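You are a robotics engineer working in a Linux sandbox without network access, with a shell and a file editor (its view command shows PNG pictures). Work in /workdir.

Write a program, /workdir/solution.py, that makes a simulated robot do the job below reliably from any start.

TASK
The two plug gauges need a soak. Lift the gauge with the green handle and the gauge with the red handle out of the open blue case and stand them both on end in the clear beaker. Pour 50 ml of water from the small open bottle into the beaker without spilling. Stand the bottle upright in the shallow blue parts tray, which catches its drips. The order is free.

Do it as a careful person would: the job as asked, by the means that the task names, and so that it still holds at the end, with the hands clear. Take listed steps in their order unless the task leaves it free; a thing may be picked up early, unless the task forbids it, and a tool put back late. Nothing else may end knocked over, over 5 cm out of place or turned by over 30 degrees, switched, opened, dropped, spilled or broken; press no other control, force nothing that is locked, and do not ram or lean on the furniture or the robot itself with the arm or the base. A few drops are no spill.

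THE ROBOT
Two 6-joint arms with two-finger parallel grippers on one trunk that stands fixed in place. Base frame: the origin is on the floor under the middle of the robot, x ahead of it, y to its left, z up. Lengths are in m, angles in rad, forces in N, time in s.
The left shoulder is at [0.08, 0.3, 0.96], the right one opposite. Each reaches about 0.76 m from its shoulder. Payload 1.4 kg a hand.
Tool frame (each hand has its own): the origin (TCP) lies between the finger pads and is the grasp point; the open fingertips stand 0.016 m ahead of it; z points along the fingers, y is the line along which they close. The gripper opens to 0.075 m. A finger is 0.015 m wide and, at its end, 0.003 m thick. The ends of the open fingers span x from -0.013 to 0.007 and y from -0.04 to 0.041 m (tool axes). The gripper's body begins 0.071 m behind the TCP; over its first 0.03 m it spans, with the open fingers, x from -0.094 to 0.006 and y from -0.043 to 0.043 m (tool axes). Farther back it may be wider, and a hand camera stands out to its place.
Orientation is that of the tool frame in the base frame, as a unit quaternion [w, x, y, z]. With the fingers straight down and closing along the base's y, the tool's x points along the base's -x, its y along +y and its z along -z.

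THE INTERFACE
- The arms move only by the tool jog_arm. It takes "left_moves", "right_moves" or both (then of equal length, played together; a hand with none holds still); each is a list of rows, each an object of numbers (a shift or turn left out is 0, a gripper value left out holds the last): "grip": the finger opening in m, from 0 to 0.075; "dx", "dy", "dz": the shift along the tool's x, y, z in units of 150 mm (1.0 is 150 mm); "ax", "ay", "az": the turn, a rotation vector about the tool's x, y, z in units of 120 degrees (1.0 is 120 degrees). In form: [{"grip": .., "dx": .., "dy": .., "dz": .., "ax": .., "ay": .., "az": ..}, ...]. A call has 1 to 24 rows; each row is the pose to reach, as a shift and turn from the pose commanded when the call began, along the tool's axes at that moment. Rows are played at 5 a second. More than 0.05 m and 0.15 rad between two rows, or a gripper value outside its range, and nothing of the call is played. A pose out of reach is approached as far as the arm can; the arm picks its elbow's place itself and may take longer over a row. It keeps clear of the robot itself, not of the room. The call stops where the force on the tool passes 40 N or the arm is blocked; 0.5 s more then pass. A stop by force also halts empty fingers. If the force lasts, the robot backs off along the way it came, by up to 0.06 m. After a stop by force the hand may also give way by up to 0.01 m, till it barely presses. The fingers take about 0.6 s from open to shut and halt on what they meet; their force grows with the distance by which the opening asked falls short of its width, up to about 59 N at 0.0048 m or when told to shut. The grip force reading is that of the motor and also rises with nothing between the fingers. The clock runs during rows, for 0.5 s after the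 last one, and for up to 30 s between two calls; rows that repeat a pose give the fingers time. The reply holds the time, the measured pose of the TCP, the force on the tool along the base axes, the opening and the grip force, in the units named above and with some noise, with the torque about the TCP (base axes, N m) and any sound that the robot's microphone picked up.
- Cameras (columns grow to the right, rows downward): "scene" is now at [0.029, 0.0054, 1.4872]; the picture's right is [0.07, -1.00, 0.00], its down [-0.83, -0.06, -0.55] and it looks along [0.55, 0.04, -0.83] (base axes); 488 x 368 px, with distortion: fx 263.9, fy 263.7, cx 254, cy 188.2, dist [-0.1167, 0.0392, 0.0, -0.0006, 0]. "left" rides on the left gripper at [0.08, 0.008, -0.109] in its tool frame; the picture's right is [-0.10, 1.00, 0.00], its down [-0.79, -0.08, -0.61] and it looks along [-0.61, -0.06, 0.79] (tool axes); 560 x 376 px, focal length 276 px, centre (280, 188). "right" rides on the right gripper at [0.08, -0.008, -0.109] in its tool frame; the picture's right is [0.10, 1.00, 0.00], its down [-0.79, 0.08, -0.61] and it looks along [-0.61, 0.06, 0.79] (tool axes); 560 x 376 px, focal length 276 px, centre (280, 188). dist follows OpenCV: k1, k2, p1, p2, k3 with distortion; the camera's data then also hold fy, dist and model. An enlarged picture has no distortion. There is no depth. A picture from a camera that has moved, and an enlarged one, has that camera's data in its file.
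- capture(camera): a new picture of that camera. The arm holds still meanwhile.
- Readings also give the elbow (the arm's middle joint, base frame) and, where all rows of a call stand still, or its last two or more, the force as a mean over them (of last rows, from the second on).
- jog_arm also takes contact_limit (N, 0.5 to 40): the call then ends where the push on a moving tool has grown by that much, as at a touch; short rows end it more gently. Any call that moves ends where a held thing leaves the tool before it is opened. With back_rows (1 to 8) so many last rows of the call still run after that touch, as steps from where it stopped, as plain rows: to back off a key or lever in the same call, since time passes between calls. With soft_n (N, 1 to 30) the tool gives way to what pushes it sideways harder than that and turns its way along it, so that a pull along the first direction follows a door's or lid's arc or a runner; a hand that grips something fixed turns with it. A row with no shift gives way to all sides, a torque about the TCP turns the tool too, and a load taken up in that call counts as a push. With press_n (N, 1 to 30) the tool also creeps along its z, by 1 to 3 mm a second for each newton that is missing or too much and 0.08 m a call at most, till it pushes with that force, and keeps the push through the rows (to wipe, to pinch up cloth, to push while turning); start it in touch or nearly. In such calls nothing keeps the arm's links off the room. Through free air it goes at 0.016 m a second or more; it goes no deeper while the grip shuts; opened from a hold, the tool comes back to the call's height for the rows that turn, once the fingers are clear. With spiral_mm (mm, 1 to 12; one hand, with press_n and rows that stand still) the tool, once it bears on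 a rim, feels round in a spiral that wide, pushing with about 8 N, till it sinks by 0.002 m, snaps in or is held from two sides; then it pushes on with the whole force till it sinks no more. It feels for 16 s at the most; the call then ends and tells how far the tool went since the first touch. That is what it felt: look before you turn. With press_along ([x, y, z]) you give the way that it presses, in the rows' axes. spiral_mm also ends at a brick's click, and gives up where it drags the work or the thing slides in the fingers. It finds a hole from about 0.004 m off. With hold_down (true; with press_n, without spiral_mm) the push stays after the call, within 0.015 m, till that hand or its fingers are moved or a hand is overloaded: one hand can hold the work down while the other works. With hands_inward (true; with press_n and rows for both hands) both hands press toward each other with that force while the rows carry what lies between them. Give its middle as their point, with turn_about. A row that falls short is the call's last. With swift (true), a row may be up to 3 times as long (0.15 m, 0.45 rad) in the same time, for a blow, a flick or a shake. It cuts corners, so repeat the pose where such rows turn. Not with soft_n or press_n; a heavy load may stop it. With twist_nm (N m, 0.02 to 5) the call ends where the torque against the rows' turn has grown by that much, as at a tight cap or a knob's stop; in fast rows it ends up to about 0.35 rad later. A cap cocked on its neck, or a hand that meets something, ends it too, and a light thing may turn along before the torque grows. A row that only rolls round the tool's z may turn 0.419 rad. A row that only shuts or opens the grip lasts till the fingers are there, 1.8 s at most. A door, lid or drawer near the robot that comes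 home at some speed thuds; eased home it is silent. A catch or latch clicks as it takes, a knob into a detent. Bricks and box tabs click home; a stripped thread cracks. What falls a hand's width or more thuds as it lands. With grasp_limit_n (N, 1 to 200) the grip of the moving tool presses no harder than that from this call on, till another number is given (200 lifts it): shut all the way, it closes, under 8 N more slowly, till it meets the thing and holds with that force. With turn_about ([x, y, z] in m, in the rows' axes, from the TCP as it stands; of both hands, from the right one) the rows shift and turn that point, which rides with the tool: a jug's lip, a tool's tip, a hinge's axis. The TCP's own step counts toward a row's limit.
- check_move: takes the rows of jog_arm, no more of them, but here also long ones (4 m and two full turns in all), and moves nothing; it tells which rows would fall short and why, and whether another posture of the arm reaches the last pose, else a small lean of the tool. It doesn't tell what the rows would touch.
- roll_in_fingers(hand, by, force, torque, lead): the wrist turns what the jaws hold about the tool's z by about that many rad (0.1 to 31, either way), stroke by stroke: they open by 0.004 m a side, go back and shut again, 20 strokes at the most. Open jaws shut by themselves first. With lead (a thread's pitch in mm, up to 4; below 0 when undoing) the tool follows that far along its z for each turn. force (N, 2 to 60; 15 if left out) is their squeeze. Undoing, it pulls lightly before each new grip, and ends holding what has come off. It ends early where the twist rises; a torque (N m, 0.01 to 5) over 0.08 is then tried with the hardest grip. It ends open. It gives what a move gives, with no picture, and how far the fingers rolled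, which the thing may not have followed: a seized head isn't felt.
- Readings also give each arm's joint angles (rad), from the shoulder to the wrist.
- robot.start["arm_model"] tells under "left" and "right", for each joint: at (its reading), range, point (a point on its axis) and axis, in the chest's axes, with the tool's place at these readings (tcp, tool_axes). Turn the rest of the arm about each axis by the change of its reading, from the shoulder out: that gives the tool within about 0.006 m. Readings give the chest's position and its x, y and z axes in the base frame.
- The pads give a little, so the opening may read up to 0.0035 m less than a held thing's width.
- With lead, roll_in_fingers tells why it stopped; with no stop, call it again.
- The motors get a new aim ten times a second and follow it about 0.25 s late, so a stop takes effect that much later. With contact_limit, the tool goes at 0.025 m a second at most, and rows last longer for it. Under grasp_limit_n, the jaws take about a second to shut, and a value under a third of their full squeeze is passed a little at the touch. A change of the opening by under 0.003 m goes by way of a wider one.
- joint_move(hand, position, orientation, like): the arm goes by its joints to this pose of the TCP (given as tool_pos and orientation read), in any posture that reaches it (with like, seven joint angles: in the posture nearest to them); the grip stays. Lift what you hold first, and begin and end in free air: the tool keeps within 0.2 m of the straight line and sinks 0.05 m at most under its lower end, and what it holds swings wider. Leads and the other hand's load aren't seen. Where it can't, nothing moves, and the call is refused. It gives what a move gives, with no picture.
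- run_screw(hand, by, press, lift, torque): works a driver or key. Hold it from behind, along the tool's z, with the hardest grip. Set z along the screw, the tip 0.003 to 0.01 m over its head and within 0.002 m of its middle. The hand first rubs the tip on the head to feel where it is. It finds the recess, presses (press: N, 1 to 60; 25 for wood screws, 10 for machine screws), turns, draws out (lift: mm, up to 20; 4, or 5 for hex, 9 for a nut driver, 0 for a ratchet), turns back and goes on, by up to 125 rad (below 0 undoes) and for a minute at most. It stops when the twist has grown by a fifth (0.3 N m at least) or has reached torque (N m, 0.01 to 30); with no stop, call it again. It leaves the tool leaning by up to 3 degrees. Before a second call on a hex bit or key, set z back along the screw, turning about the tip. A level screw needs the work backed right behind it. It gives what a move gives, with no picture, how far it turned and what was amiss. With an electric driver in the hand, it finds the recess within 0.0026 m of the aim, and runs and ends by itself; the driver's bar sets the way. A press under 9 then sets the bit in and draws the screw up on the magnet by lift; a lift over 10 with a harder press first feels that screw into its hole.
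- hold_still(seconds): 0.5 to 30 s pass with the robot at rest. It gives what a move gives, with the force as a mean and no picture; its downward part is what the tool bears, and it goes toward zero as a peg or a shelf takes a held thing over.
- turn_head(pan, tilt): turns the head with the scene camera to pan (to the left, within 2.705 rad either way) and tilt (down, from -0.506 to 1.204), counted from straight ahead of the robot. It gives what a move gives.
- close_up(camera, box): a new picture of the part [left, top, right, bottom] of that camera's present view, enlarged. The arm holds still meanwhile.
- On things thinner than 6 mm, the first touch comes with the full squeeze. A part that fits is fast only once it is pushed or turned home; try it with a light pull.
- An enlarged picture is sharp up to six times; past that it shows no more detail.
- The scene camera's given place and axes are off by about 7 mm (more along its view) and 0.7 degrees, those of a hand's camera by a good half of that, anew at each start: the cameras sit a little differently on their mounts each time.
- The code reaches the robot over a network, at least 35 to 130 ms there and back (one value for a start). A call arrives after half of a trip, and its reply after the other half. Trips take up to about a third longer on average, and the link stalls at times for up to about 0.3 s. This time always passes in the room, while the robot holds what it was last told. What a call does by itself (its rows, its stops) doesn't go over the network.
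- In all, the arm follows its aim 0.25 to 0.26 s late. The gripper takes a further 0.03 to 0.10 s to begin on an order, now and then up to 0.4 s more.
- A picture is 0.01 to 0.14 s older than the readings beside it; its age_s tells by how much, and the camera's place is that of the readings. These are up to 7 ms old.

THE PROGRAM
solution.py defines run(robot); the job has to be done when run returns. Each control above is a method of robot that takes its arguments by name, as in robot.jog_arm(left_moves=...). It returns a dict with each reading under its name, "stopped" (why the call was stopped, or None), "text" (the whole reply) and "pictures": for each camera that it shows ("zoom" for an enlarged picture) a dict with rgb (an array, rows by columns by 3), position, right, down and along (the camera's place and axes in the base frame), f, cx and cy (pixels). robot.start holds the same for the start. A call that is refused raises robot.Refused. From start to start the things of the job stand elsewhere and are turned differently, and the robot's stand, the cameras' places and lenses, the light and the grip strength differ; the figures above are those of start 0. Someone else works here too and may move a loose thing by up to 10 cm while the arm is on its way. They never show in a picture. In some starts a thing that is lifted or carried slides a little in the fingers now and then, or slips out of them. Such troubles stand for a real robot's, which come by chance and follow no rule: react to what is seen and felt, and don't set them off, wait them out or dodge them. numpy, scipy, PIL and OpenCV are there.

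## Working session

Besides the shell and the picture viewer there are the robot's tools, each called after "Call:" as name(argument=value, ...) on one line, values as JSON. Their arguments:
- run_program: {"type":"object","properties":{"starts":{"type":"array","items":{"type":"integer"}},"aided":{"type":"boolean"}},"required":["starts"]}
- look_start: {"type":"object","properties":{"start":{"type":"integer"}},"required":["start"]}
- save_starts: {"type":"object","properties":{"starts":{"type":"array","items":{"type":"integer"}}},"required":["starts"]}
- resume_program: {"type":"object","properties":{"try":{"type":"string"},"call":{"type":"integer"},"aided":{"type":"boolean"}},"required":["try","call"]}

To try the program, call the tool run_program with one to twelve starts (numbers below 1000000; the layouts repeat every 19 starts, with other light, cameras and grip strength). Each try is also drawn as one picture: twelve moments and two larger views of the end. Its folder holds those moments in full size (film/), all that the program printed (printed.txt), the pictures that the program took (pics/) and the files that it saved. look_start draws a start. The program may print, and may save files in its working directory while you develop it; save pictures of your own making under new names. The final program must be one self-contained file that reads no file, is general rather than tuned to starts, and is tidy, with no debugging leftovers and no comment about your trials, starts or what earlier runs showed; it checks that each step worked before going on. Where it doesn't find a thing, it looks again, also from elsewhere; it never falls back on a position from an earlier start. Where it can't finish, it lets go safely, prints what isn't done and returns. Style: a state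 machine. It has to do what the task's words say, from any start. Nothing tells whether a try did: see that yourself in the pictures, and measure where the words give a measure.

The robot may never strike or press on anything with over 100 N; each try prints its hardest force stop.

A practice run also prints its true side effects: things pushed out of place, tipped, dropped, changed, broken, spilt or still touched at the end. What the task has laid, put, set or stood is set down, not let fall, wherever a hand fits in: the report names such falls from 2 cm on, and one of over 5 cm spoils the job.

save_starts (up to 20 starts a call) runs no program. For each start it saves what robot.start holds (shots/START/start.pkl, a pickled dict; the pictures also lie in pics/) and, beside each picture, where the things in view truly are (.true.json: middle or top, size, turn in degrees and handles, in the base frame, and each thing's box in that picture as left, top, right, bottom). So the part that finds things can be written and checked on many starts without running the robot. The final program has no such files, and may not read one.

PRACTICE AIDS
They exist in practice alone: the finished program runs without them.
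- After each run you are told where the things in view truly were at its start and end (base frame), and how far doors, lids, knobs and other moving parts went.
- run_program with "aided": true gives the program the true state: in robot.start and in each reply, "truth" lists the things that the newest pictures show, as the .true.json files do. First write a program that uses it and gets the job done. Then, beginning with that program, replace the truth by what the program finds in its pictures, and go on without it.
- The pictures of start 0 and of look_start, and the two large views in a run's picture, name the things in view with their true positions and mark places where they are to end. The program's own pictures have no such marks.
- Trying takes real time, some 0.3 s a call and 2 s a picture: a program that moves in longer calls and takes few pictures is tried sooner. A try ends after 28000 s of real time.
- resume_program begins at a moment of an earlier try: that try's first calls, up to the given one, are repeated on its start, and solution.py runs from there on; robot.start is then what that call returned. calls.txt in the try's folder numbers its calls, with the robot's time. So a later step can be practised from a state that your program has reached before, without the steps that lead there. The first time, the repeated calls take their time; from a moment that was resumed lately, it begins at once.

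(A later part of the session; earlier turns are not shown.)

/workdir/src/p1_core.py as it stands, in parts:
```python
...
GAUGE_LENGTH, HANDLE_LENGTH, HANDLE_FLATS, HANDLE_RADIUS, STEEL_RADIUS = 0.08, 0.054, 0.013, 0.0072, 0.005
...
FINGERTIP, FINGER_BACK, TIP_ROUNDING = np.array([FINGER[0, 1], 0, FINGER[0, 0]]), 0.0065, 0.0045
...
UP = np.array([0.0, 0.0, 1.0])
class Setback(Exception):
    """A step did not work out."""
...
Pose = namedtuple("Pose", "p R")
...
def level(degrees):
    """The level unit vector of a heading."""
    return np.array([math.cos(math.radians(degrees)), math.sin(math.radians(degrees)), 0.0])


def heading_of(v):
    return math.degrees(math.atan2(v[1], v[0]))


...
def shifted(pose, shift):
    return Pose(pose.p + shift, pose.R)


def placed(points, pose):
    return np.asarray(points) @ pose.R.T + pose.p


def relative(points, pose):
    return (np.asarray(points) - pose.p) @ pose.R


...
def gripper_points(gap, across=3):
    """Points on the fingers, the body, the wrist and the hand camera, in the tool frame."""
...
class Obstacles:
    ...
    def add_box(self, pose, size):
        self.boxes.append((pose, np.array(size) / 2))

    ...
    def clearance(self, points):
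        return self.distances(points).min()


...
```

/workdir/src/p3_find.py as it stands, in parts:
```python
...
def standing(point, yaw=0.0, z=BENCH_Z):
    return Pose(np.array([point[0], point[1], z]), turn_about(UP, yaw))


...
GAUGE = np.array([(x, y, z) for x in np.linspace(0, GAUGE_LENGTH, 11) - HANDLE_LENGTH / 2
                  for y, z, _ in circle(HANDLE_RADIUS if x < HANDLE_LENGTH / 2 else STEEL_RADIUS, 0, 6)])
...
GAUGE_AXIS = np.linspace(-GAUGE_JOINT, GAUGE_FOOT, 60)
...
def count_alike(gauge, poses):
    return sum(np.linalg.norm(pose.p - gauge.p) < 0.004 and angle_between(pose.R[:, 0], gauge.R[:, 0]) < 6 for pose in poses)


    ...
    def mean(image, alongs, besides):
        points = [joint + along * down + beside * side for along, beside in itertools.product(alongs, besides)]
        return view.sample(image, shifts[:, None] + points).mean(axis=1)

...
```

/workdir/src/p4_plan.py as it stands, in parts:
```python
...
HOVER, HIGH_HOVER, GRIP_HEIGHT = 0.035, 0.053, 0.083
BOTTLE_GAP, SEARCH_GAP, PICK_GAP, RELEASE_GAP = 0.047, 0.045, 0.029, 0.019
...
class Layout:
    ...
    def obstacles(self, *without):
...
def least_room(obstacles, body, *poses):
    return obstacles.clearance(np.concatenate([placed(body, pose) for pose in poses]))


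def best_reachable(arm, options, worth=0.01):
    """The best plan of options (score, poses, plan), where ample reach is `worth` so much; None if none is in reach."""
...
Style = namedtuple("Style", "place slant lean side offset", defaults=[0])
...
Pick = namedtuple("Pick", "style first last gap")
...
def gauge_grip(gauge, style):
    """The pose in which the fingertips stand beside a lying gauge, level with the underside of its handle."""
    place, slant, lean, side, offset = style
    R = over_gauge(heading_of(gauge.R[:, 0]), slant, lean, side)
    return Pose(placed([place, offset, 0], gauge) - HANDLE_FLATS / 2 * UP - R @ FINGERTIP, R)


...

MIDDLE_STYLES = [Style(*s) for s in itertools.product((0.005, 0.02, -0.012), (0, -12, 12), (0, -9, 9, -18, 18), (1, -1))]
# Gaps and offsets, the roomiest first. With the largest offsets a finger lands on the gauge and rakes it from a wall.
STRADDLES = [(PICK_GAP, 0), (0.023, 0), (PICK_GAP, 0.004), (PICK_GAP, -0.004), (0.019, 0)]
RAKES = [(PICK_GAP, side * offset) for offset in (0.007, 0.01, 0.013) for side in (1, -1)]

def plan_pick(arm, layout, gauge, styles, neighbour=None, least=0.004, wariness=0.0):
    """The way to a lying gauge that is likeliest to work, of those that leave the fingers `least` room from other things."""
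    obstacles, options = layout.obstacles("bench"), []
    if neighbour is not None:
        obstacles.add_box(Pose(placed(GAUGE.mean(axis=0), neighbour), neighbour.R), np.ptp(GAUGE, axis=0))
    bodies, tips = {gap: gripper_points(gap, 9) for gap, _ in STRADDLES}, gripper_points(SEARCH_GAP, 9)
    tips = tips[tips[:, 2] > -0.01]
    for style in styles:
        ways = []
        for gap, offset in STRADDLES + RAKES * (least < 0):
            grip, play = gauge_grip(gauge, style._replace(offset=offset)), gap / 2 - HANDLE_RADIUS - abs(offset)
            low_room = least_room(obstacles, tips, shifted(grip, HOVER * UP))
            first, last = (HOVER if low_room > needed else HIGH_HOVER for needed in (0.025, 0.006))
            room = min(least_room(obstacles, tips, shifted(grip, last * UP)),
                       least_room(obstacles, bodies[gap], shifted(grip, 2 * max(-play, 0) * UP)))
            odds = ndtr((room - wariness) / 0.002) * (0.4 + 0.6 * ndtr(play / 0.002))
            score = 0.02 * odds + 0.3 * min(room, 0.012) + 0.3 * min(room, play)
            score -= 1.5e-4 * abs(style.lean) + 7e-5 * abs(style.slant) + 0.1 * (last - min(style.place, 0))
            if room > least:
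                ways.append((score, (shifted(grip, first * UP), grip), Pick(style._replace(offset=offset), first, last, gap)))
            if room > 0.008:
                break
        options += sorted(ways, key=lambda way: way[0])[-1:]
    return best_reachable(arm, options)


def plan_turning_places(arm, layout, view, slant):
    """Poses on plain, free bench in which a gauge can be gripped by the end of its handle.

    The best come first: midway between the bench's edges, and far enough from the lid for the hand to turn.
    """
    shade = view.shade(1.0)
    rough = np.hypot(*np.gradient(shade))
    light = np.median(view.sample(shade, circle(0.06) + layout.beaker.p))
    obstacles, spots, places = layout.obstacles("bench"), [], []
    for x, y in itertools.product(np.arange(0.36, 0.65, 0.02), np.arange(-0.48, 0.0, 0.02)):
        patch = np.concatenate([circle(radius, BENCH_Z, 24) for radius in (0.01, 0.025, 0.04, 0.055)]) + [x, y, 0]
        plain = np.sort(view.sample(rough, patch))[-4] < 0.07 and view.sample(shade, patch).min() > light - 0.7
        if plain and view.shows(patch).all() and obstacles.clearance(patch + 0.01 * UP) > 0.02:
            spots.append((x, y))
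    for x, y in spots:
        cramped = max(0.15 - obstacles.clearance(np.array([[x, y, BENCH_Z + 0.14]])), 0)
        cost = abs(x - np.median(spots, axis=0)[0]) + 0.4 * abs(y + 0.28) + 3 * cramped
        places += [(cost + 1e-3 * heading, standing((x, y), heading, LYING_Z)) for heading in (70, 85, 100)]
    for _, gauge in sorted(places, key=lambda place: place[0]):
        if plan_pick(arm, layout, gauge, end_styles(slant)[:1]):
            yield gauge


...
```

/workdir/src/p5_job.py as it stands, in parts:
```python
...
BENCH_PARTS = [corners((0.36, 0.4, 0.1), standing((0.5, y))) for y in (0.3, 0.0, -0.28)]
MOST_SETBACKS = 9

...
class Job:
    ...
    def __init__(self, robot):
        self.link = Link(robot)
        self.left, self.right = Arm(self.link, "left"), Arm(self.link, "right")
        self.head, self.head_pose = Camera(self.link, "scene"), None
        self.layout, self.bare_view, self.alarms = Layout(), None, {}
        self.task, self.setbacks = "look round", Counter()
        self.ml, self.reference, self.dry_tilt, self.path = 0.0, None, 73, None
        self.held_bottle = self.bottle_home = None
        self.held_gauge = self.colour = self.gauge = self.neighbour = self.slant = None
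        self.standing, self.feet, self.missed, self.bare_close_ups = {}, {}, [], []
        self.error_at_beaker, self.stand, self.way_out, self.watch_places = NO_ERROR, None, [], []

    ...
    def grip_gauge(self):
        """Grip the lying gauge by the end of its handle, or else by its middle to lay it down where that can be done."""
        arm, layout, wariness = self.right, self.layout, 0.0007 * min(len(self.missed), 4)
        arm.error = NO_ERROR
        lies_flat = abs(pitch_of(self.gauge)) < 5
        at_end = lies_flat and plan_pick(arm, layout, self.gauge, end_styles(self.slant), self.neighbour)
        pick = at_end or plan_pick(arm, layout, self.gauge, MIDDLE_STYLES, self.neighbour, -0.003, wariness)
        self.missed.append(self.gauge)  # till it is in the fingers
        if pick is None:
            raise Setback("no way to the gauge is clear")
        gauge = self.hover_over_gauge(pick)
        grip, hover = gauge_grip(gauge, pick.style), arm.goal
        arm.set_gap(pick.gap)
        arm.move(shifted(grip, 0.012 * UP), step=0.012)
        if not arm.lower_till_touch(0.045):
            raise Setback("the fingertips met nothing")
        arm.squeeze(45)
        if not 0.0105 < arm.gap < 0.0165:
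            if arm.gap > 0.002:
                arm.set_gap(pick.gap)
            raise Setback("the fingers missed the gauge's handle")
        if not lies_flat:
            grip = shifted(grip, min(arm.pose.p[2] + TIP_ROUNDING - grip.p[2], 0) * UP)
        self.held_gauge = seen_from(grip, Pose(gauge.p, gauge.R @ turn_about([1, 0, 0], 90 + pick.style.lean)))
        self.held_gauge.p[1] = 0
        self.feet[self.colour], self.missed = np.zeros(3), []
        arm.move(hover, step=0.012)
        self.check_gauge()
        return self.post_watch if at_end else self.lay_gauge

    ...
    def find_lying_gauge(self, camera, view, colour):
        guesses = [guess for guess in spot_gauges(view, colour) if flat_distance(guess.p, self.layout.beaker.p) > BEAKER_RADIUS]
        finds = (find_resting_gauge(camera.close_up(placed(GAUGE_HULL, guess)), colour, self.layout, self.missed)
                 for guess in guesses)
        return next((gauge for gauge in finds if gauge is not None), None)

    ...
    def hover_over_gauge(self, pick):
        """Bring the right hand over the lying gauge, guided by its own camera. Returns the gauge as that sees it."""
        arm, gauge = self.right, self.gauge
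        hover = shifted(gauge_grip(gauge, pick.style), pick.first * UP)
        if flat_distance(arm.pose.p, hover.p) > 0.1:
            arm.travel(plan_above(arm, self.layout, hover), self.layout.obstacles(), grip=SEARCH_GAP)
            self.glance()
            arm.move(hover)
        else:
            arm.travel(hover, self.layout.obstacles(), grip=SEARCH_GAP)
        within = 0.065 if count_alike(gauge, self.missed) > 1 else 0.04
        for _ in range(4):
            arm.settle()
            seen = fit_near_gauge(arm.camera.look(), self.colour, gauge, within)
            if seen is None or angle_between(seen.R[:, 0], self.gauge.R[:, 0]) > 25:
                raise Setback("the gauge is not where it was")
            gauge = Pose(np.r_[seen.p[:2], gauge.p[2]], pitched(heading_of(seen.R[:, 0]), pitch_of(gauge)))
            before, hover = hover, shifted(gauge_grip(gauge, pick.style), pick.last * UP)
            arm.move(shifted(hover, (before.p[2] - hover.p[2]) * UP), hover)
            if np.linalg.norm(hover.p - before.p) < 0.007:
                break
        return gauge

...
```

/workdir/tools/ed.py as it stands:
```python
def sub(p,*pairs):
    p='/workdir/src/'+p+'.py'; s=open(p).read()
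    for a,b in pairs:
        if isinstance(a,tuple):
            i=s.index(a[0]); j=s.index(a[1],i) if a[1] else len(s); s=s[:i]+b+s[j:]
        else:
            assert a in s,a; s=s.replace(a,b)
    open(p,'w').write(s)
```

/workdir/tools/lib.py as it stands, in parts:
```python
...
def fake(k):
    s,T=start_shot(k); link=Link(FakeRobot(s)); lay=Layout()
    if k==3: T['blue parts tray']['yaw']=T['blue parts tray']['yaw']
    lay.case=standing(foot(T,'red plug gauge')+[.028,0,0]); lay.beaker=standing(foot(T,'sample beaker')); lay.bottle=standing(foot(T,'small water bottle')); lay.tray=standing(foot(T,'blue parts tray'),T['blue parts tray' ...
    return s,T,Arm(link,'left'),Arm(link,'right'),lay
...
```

View /workdir/view/a.png

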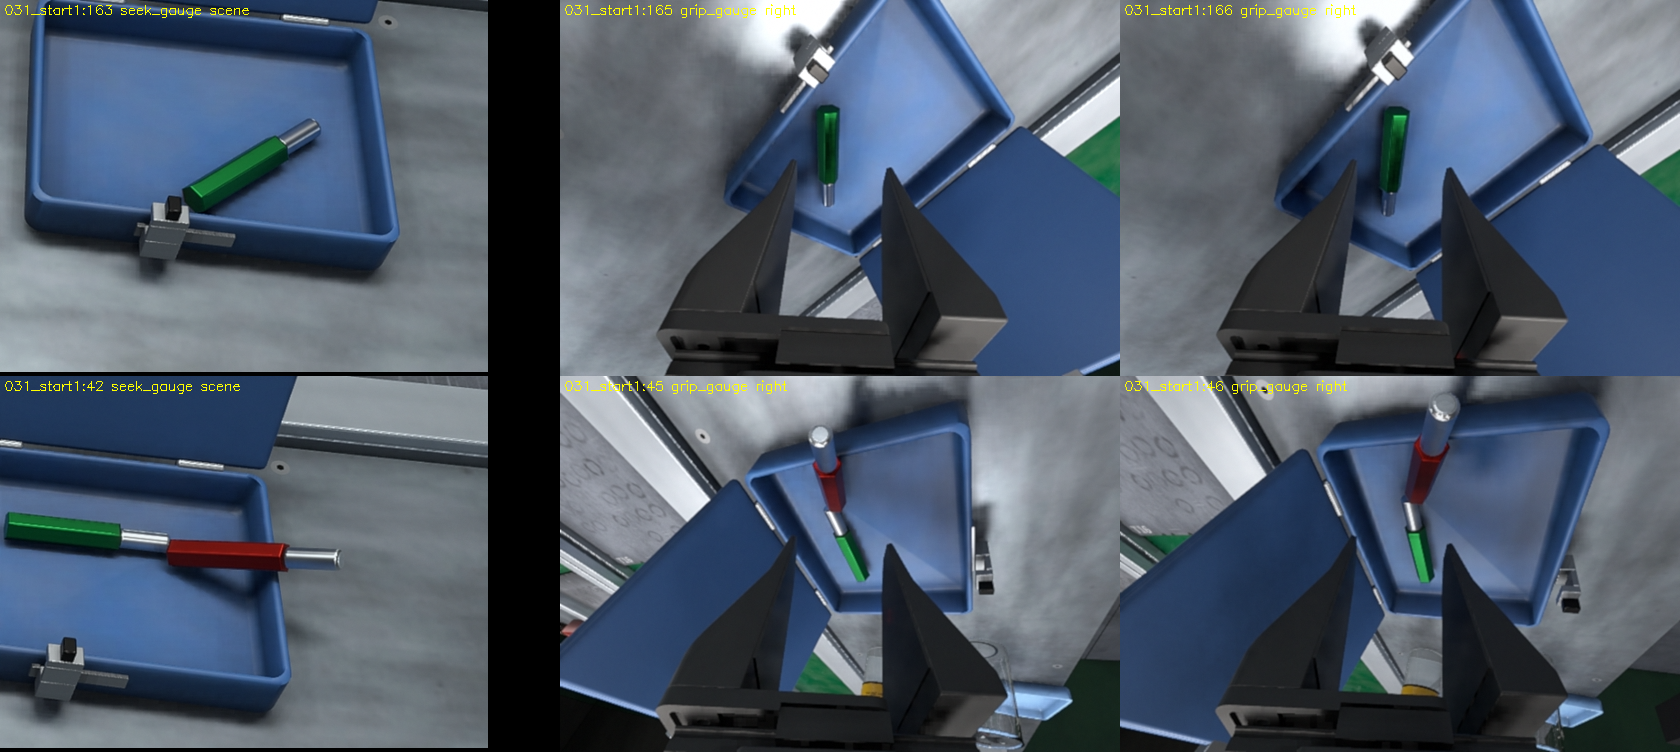

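```bash
cd /workdir && cat > /tmp/t7.py <<'EOF'
exec(open('/workdir/tools/lib.py').read())
import random
from multiprocessing import Pool
SL=eval(sys.argv[1]); MARG=float(sys.argv[2])
STY=[Style(*s) for s in itertools.product((0.005, 0.02, -0.012), SL, (0, -9, 9, -18, 18), (1, -1))]
_gp=gripper_points
def one(n):
    rng=random.Random(n); k=rng.choice([1,3,7,15,16,6,0,12])
    s,T,L,R,lay=fake(k); walls=lay.obstacles('bench','beaker','tray')
    while 1:
        g=standing(lay.case.p+[rng.uniform(-.06,.06),rng.uniform(-.08,.08),0],rng.gauss(-90,30) if n%2 else rng.uniform(0,360),.8897)
        if walls.clearance(placed(GAUGE,g))>0 and np.abs(relative(placed(GAUGE_AXIS,g),lay.case)[:,:2]/[.06,.077]).max()<1: break
    t=time.time(); p=plan_pick(R,lay,g,STY,None,-.003); t=time.time()-t
    if p is None: return n,k,relative(g.p,lay.case)[:2]*1000,heading_of(g.R[:,0]),None,t,0
    grip=gauge_grip(g,p.style); play=p.gap/2-HANDLE_RADIUS-abs(p.style.offset); ob=lay.obstacles('bench')
    room=min(least_room(ob,_gp(p.gap,9),shifted(grip,2*max(-play,0)*UP+d*g.R[:,0])) for d in (-.005,.005))
    return n,k,relative(g.p,lay.case)[:2]*1000,heading_of(g.R[:,0]),p,t,room
with Pool(2) as P: R=P.map(one,range(120))
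none=[r for r in R if r[4] is None]; ok=[r for r in R if r[4]]
print('none',len(none),'rakes',sum(abs(r[4].style.offset)>.008 for r in ok),'room<0',sum(r[6]<0 for r in ok),'room<2',sum(r[6]<.002 for r in ok),'time',np.percentile([r[5] for r in R],[50,100]))
for r in none: print(r[0],r[1],r[2].round(),round(r[3]))
print(Counter(r[4].style.slant for r in ok))
EOF
time python /tmp/t7.py '(0,-12,12)' 0
```

```text
none 0 rakes 3 room<0 1 room<2 6 time [2.9285 4.7194]
Counter({-12: 53, 0: 40, 12: 27})
real	2m54.610s
user	5m41.444s
sys	0m0.368s
```

```bash
cd /workdir && python - <<'EOF'
s=open('/tmp/t7.py').read()
s=s.replace("    t=time.time(); p=","""    for _ in range(1+(n%3==0)):
        d=level(rng.uniform(0,360))*.001
        while walls.clearance(placed(GAUGE,shifted(g,d)))>-.001: g=shifted(g,d)
    t=time.time(); p=""")
s=s.replace("print(Counter","[print('poor',r[0],r[1],r[2].round(),round(r[3]),tuple(r[4].style),r[4].gap,round(r[6]*1000,1)) for r in ok if r[6]<0]\nprint(Counter")
open('/tmp/t7.py','w').write(s)
EOF
time python /tmp/t7.py '(0,-12,12)' 0; time python /tmp/t7.py '(0,-12,12,-26,26)' 0
```

```text
none 1 rakes 16 room<0 10 room<2 25 time [3.6065 4.8268]
102 7 [33. 16.] -160
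poor 13 16 [34. 10.] -150 (0.02, -12, 18, 1, -0.004) 0.029 -2.4
poor 14 3 [14. 66.] -170 (0.02, -12, -9, 1, 0.007) 0.029 -2.2
poor 22 7 [33. 13.] 155 (0.02, -12, -18, 1, 0.007) 0.029 -2.5
poor 24 0 [33. 36.] 159 (0.02, -12, -18, 1, 0.007) 0.029 -4.1
poor 26 15 [33.  4.] -164 (0.02, -12, 18, 1, -0.013) 0.029 -1.5
poor 45 16 [-52.  41.] -87 (-0.012, -12, 0, 1, -0.007) 0.029 -1.4
poor 63 12 [-47.  45.] -100 (0.02, -12, 0, 1, 0.013) 0.029 -0.3
poor 79 7 [-52.  17.] -87 (0.02, -12, 0, -1, -0.004) 0.029 -1.2
poor 90 15 [34. 31.] -153 (0.02, -12, 18, 1, -0.007) 0.029 -2.3
poor 108 7 [ 13. -61.] -168 (0.005, -12, 18, 1, -0.007) 0.029 -1.9
Counter({-12: 47, 0: 42, 12: 30})
none 0 rakes 14 room<0 2 room<2 16 time [5.6176 7.0079]
poor 45 16 [-52.  41.] -87 (-0.012, -12, 0, 1, -0.007) 0.029 -1.4
poor 79 7 [-52.  17.] -87 (0.02, -26, 0, 1, -0.004) 0.029 -2.7
Counter({0: 41, -12: 25, -26: 23, 12: 18, 26: 13})
real	3m33.475s
user	6m58.126s
sys	0m0.374s

real	5m28.930s
user	10m44.918s
sys	0m0.336s
```

```bash
cd /workdir && cat > /tmp/e5.py <<'EOF'
exec(open('/workdir/tools/ed.py').read())
sub('p4_plan',
('''MIDDLE_STYLES = [Style(*s) for s in itertools.product((0.005, 0.02, -0.012), (0, -12, 12), (0, -9, 9, -18, 18), (1, -1))]''',
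'''MIDDLE_STYLES = [Style(*style) for style in
                 itertools.product((0.005, 0.02, -0.012), (0, -12, 12, -26, 26), (0, -9, 9, -18, 18), (1, -1))]'''),
(('def plan_pick(','def plan_turning_places'),'''def plan_pick(arm, layout, gauge, styles, neighbour=None, least=0.004, missed=()):
    """The way to a lying gauge that is likeliest to work, of those that leave the fingers `least` room from other things.

    Each style that has missed the gauge makes the plan warier, and less ready to grip in the same place again.
    """
    obstacles, options, wariness = layout.obstacles("bench"), [], 0.0007 * min(len(missed), 4)
    if neighbour is not None:
        obstacles.add_box(Pose(placed(GAUGE.mean(axis=0), neighbour), neighbour.R), np.ptp(GAUGE, axis=0))
    bodies, tips = {gap: blurred_gripper(gap) for gap, _ in STRADDLES}, blurred_gripper(SEARCH_GAP)
    tips = tips[tips[:, 2] > -0.01]
    for style in styles:
        ways, repeats = [], sum((style.place, style.side) == (other.place, other.side) for other in missed)
        cost = 1.5e-4 * abs(style.lean) + 7e-5 * abs(style.slant) - 0.1 * min(style.place, 0) + 0.002 * repeats
        for gap, offset in STRADDLES + RAKES * (least < 0):
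            grip, play = gauge_grip(gauge, style._replace(offset=offset)), gap / 2 - HANDLE_RADIUS - abs(offset)
            low_room = least_room(obstacles, tips, shifted(grip, HOVER * UP))
            first, last = (HOVER if low_room > needed else HIGH_HOVER for needed in (0.025, 0.006))
            room = min(least_room(obstacles, tips, shifted(grip, last * UP)),
                       least_room(obstacles, bodies[gap], shifted(grip, 2 * max(-play, 0) * UP)))
            odds = ndtr((room - wariness) / 0.002) * (0.4 + 0.6 * ndtr(play / 0.002))
            score = 0.02 * odds + 0.3 * min(room, 0.012) + 0.3 * min(room, play) - 0.1 * last - cost
            if room > least:
                ways.append((score, (shifted(grip, first * UP), grip), Pick(style._replace(offset=offset), first, last, gap)))
            if room > 0.008:
                break
        options += sorted(ways, key=lambda way: way[0])[-1:]
    return best_reachable(arm, options)


'''),
('''def plan_pick(''','''def blurred_gripper(gap):
    """The gripper's points, drawn out along the gauge: in that direction the hand's camera is least sure."""
    points = gripper_points(gap, 9)
    return points + np.outer(np.interp(points[:, 0], (-0.003, FINGER_BACK), (-0.004, 0.004)), [1, 0, 0])


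def plan_pick('''))
sub('p5_job',
('''        arm, layout, wariness = self.right, self.layout, 0.0007 * min(len(self.missed), 4)
''','''        arm, layout = self.right, self.layout
'''),
('''self.neighbour, -0.003, wariness)
        self.missed.append(self.gauge)  # till it is in the fingers
        if pick is None:
            raise Setback("no way to the gauge is clear")
''','''self.neighbour, -0.005, self.missed_styles)
        self.missed_poses.append(self.gauge)  # it counts as missed till it is in the fingers
        if pick is None:
            raise Setback("no way to the gauge is clear")
        self.missed_styles.append(pick.style)
'''),
('self.feet[self.colour], self.missed = np.zeros(3), []','self.feet[self.colour], self.missed_poses, self.missed_styles = np.zeros(3), [], []'),
('self.standing, self.feet, self.missed, self.bare_close_ups = {}, {}, [], []','self.missed_poses, self.missed_styles = [], []\n        self.standing, self.feet, self.bare_close_ups = {}, {}, []'),
('colour, self.layout, self.missed)','colour, self.layout, self.missed_poses)'),
('count_alike(gauge, self.missed)','count_alike(gauge, self.missed_poses)'),
('MOST_SETBACKS = 9','MOST_SETBACKS = 12'))
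EOF
python /tmp/e5.py; sed -i 's/STY,None,-.003)/STY,None,-.005)/' /tmp/t7.py; cat > /tmp/t8.py <<'EOF'
exec(open('/workdir/tools/lib.py').read())
for k in (0,1,3,15,16,12):
    s,T,L,R,lay=fake(k)
    g=[standing(np.array(T[c+' plug gauge']['centre'])+[0,.012,0],-90,.8897) for c in('red','green')]
    t=time.time(); print(k,lay.case.p[:2],plan_pick(R,lay,g[0],MIDDLE_STYLES,g[1],-.005),round(time.time()-t,1)); print('   ',plan_pick(R,lay,g[1],MIDDLE_STYLES,None,-.005))
EOF
python /tmp/t8.py; time python /tmp/t7.py '(0,-12,12,-26,26)' 0
```

```text
0 [ 0.519 -0.15 ] Pick(style=Style(place=0.02, slant=-12, lean=0, side=-1, offset=0), first=0.053, last=0.035, gap=0.029) 5.4
    Pick(style=Style(place=0.02, slant=0, lean=9, side=-1, offset=0), first=0.053, last=0.035, gap=0.029)
1 [ 0.519 -0.15 ] Pick(style=Style(place=0.02, slant=-12, lean=0, side=-1, offset=0), first=0.053, last=0.035, gap=0.029) 3.6
    Pick(style=Style(place=0.02, slant=0, lean=9, side=-1, offset=0), first=0.053, last=0.035, gap=0.029)
3 [ 0.469 -0.1  ] Pick(style=Style(place=0.02, slant=-12, lean=0, side=1, offset=0), first=0.053, last=0.035, gap=0.029) 5.3
    Pick(style=Style(place=0.02, slant=-12, lean=0, side=-1, offset=0), first=0.053, last=0.035, gap=0.029)
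15 [ 0.469 -0.2  ] Pick(style=Style(place=0.02, slant=0, lean=0, side=-1, offset=0), first=0.053, last=0.035, gap=0.029) 3.6
    Pick(style=Style(place=0.02, slant=-12, lean=0, side=-1, offset=0), first=0.053, last=0.035, gap=0.029)
16 [ 0.519 -0.2  ] Pick(style=Style(place=0.02, slant=-12, lean=0, side=-1, offset=0), first=0.053, last=0.035, gap=0.029) 3.9
    Pick(style=Style(place=0.005, slant=0, lean=9, side=-1, offset=0), first=0.053, last=0.035, gap=0.029)
12 [ 0.519 -0.15 ] Pick(style=Style(place=0.02, slant=-12, lean=0, side=-1, offset=0), first=0.053, last=0.035, gap=0.029) 4.4
    Pick(style=Style(place=0.02, slant=0, lean=9, side=-1, offset=0), first=0.053, last=0.035, gap=0.029)
none 0 rakes 16 room<0 2 room<2 10 time [5.6295 8.5813]
poor 45 16 [-52.  41.] -87 (-0.012, -12, 0, 1, -0.007) 0.029 -1.4
poor 63 12 [-47.  45.] -100 (0.02, -12, 0, 1, 0.013) 0.029 -0.3
Counter({0: 41, -12: 27, -26: 21, 12: 16, 26: 15})
real	5m36.347s
user	11m1.045s
sys	0m0.363s
```

```bash
cd /workdir && ls && wc -l src/*.py && cat tools/build.sh && ls runs | tail -15
```

```text
__pycache__
pics
runs
shots
solution.py
src
start0
tools
view
   165 src/base0.py
   100 src/dev.py
   445 src/p1_core.py
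   197 src/p2_view.py
   408 src/p3_find.py
   370 src/p4_plan.py
   612 src/p5_job.py
    12 src/x_aim.py
    36 src/x_drop.py
    27 src/x_fric.py
     2 src/x_gauges.py
    11 src/x_rim.py
    15 src/x_side.py
    12 src/x_survey.py
    15 src/x_watch.py
  2427 total
#!/bin/bash
# build.sh [dev [extra.py]]
cd /workdir
cat src/p[0-9]_*.py > solution.py
[ "$1" = dev ] && cat src/dev.py $2 >> solution.py
python -m py_compile solution.py && wc -l solution.py
029_start51
029_start52
029_start53
029_start54
029_start55
030_start1
030_start15
030_start16
030_start3
030_start6
030_start7
031_start1
031_start16
031_start6
031_start7
```

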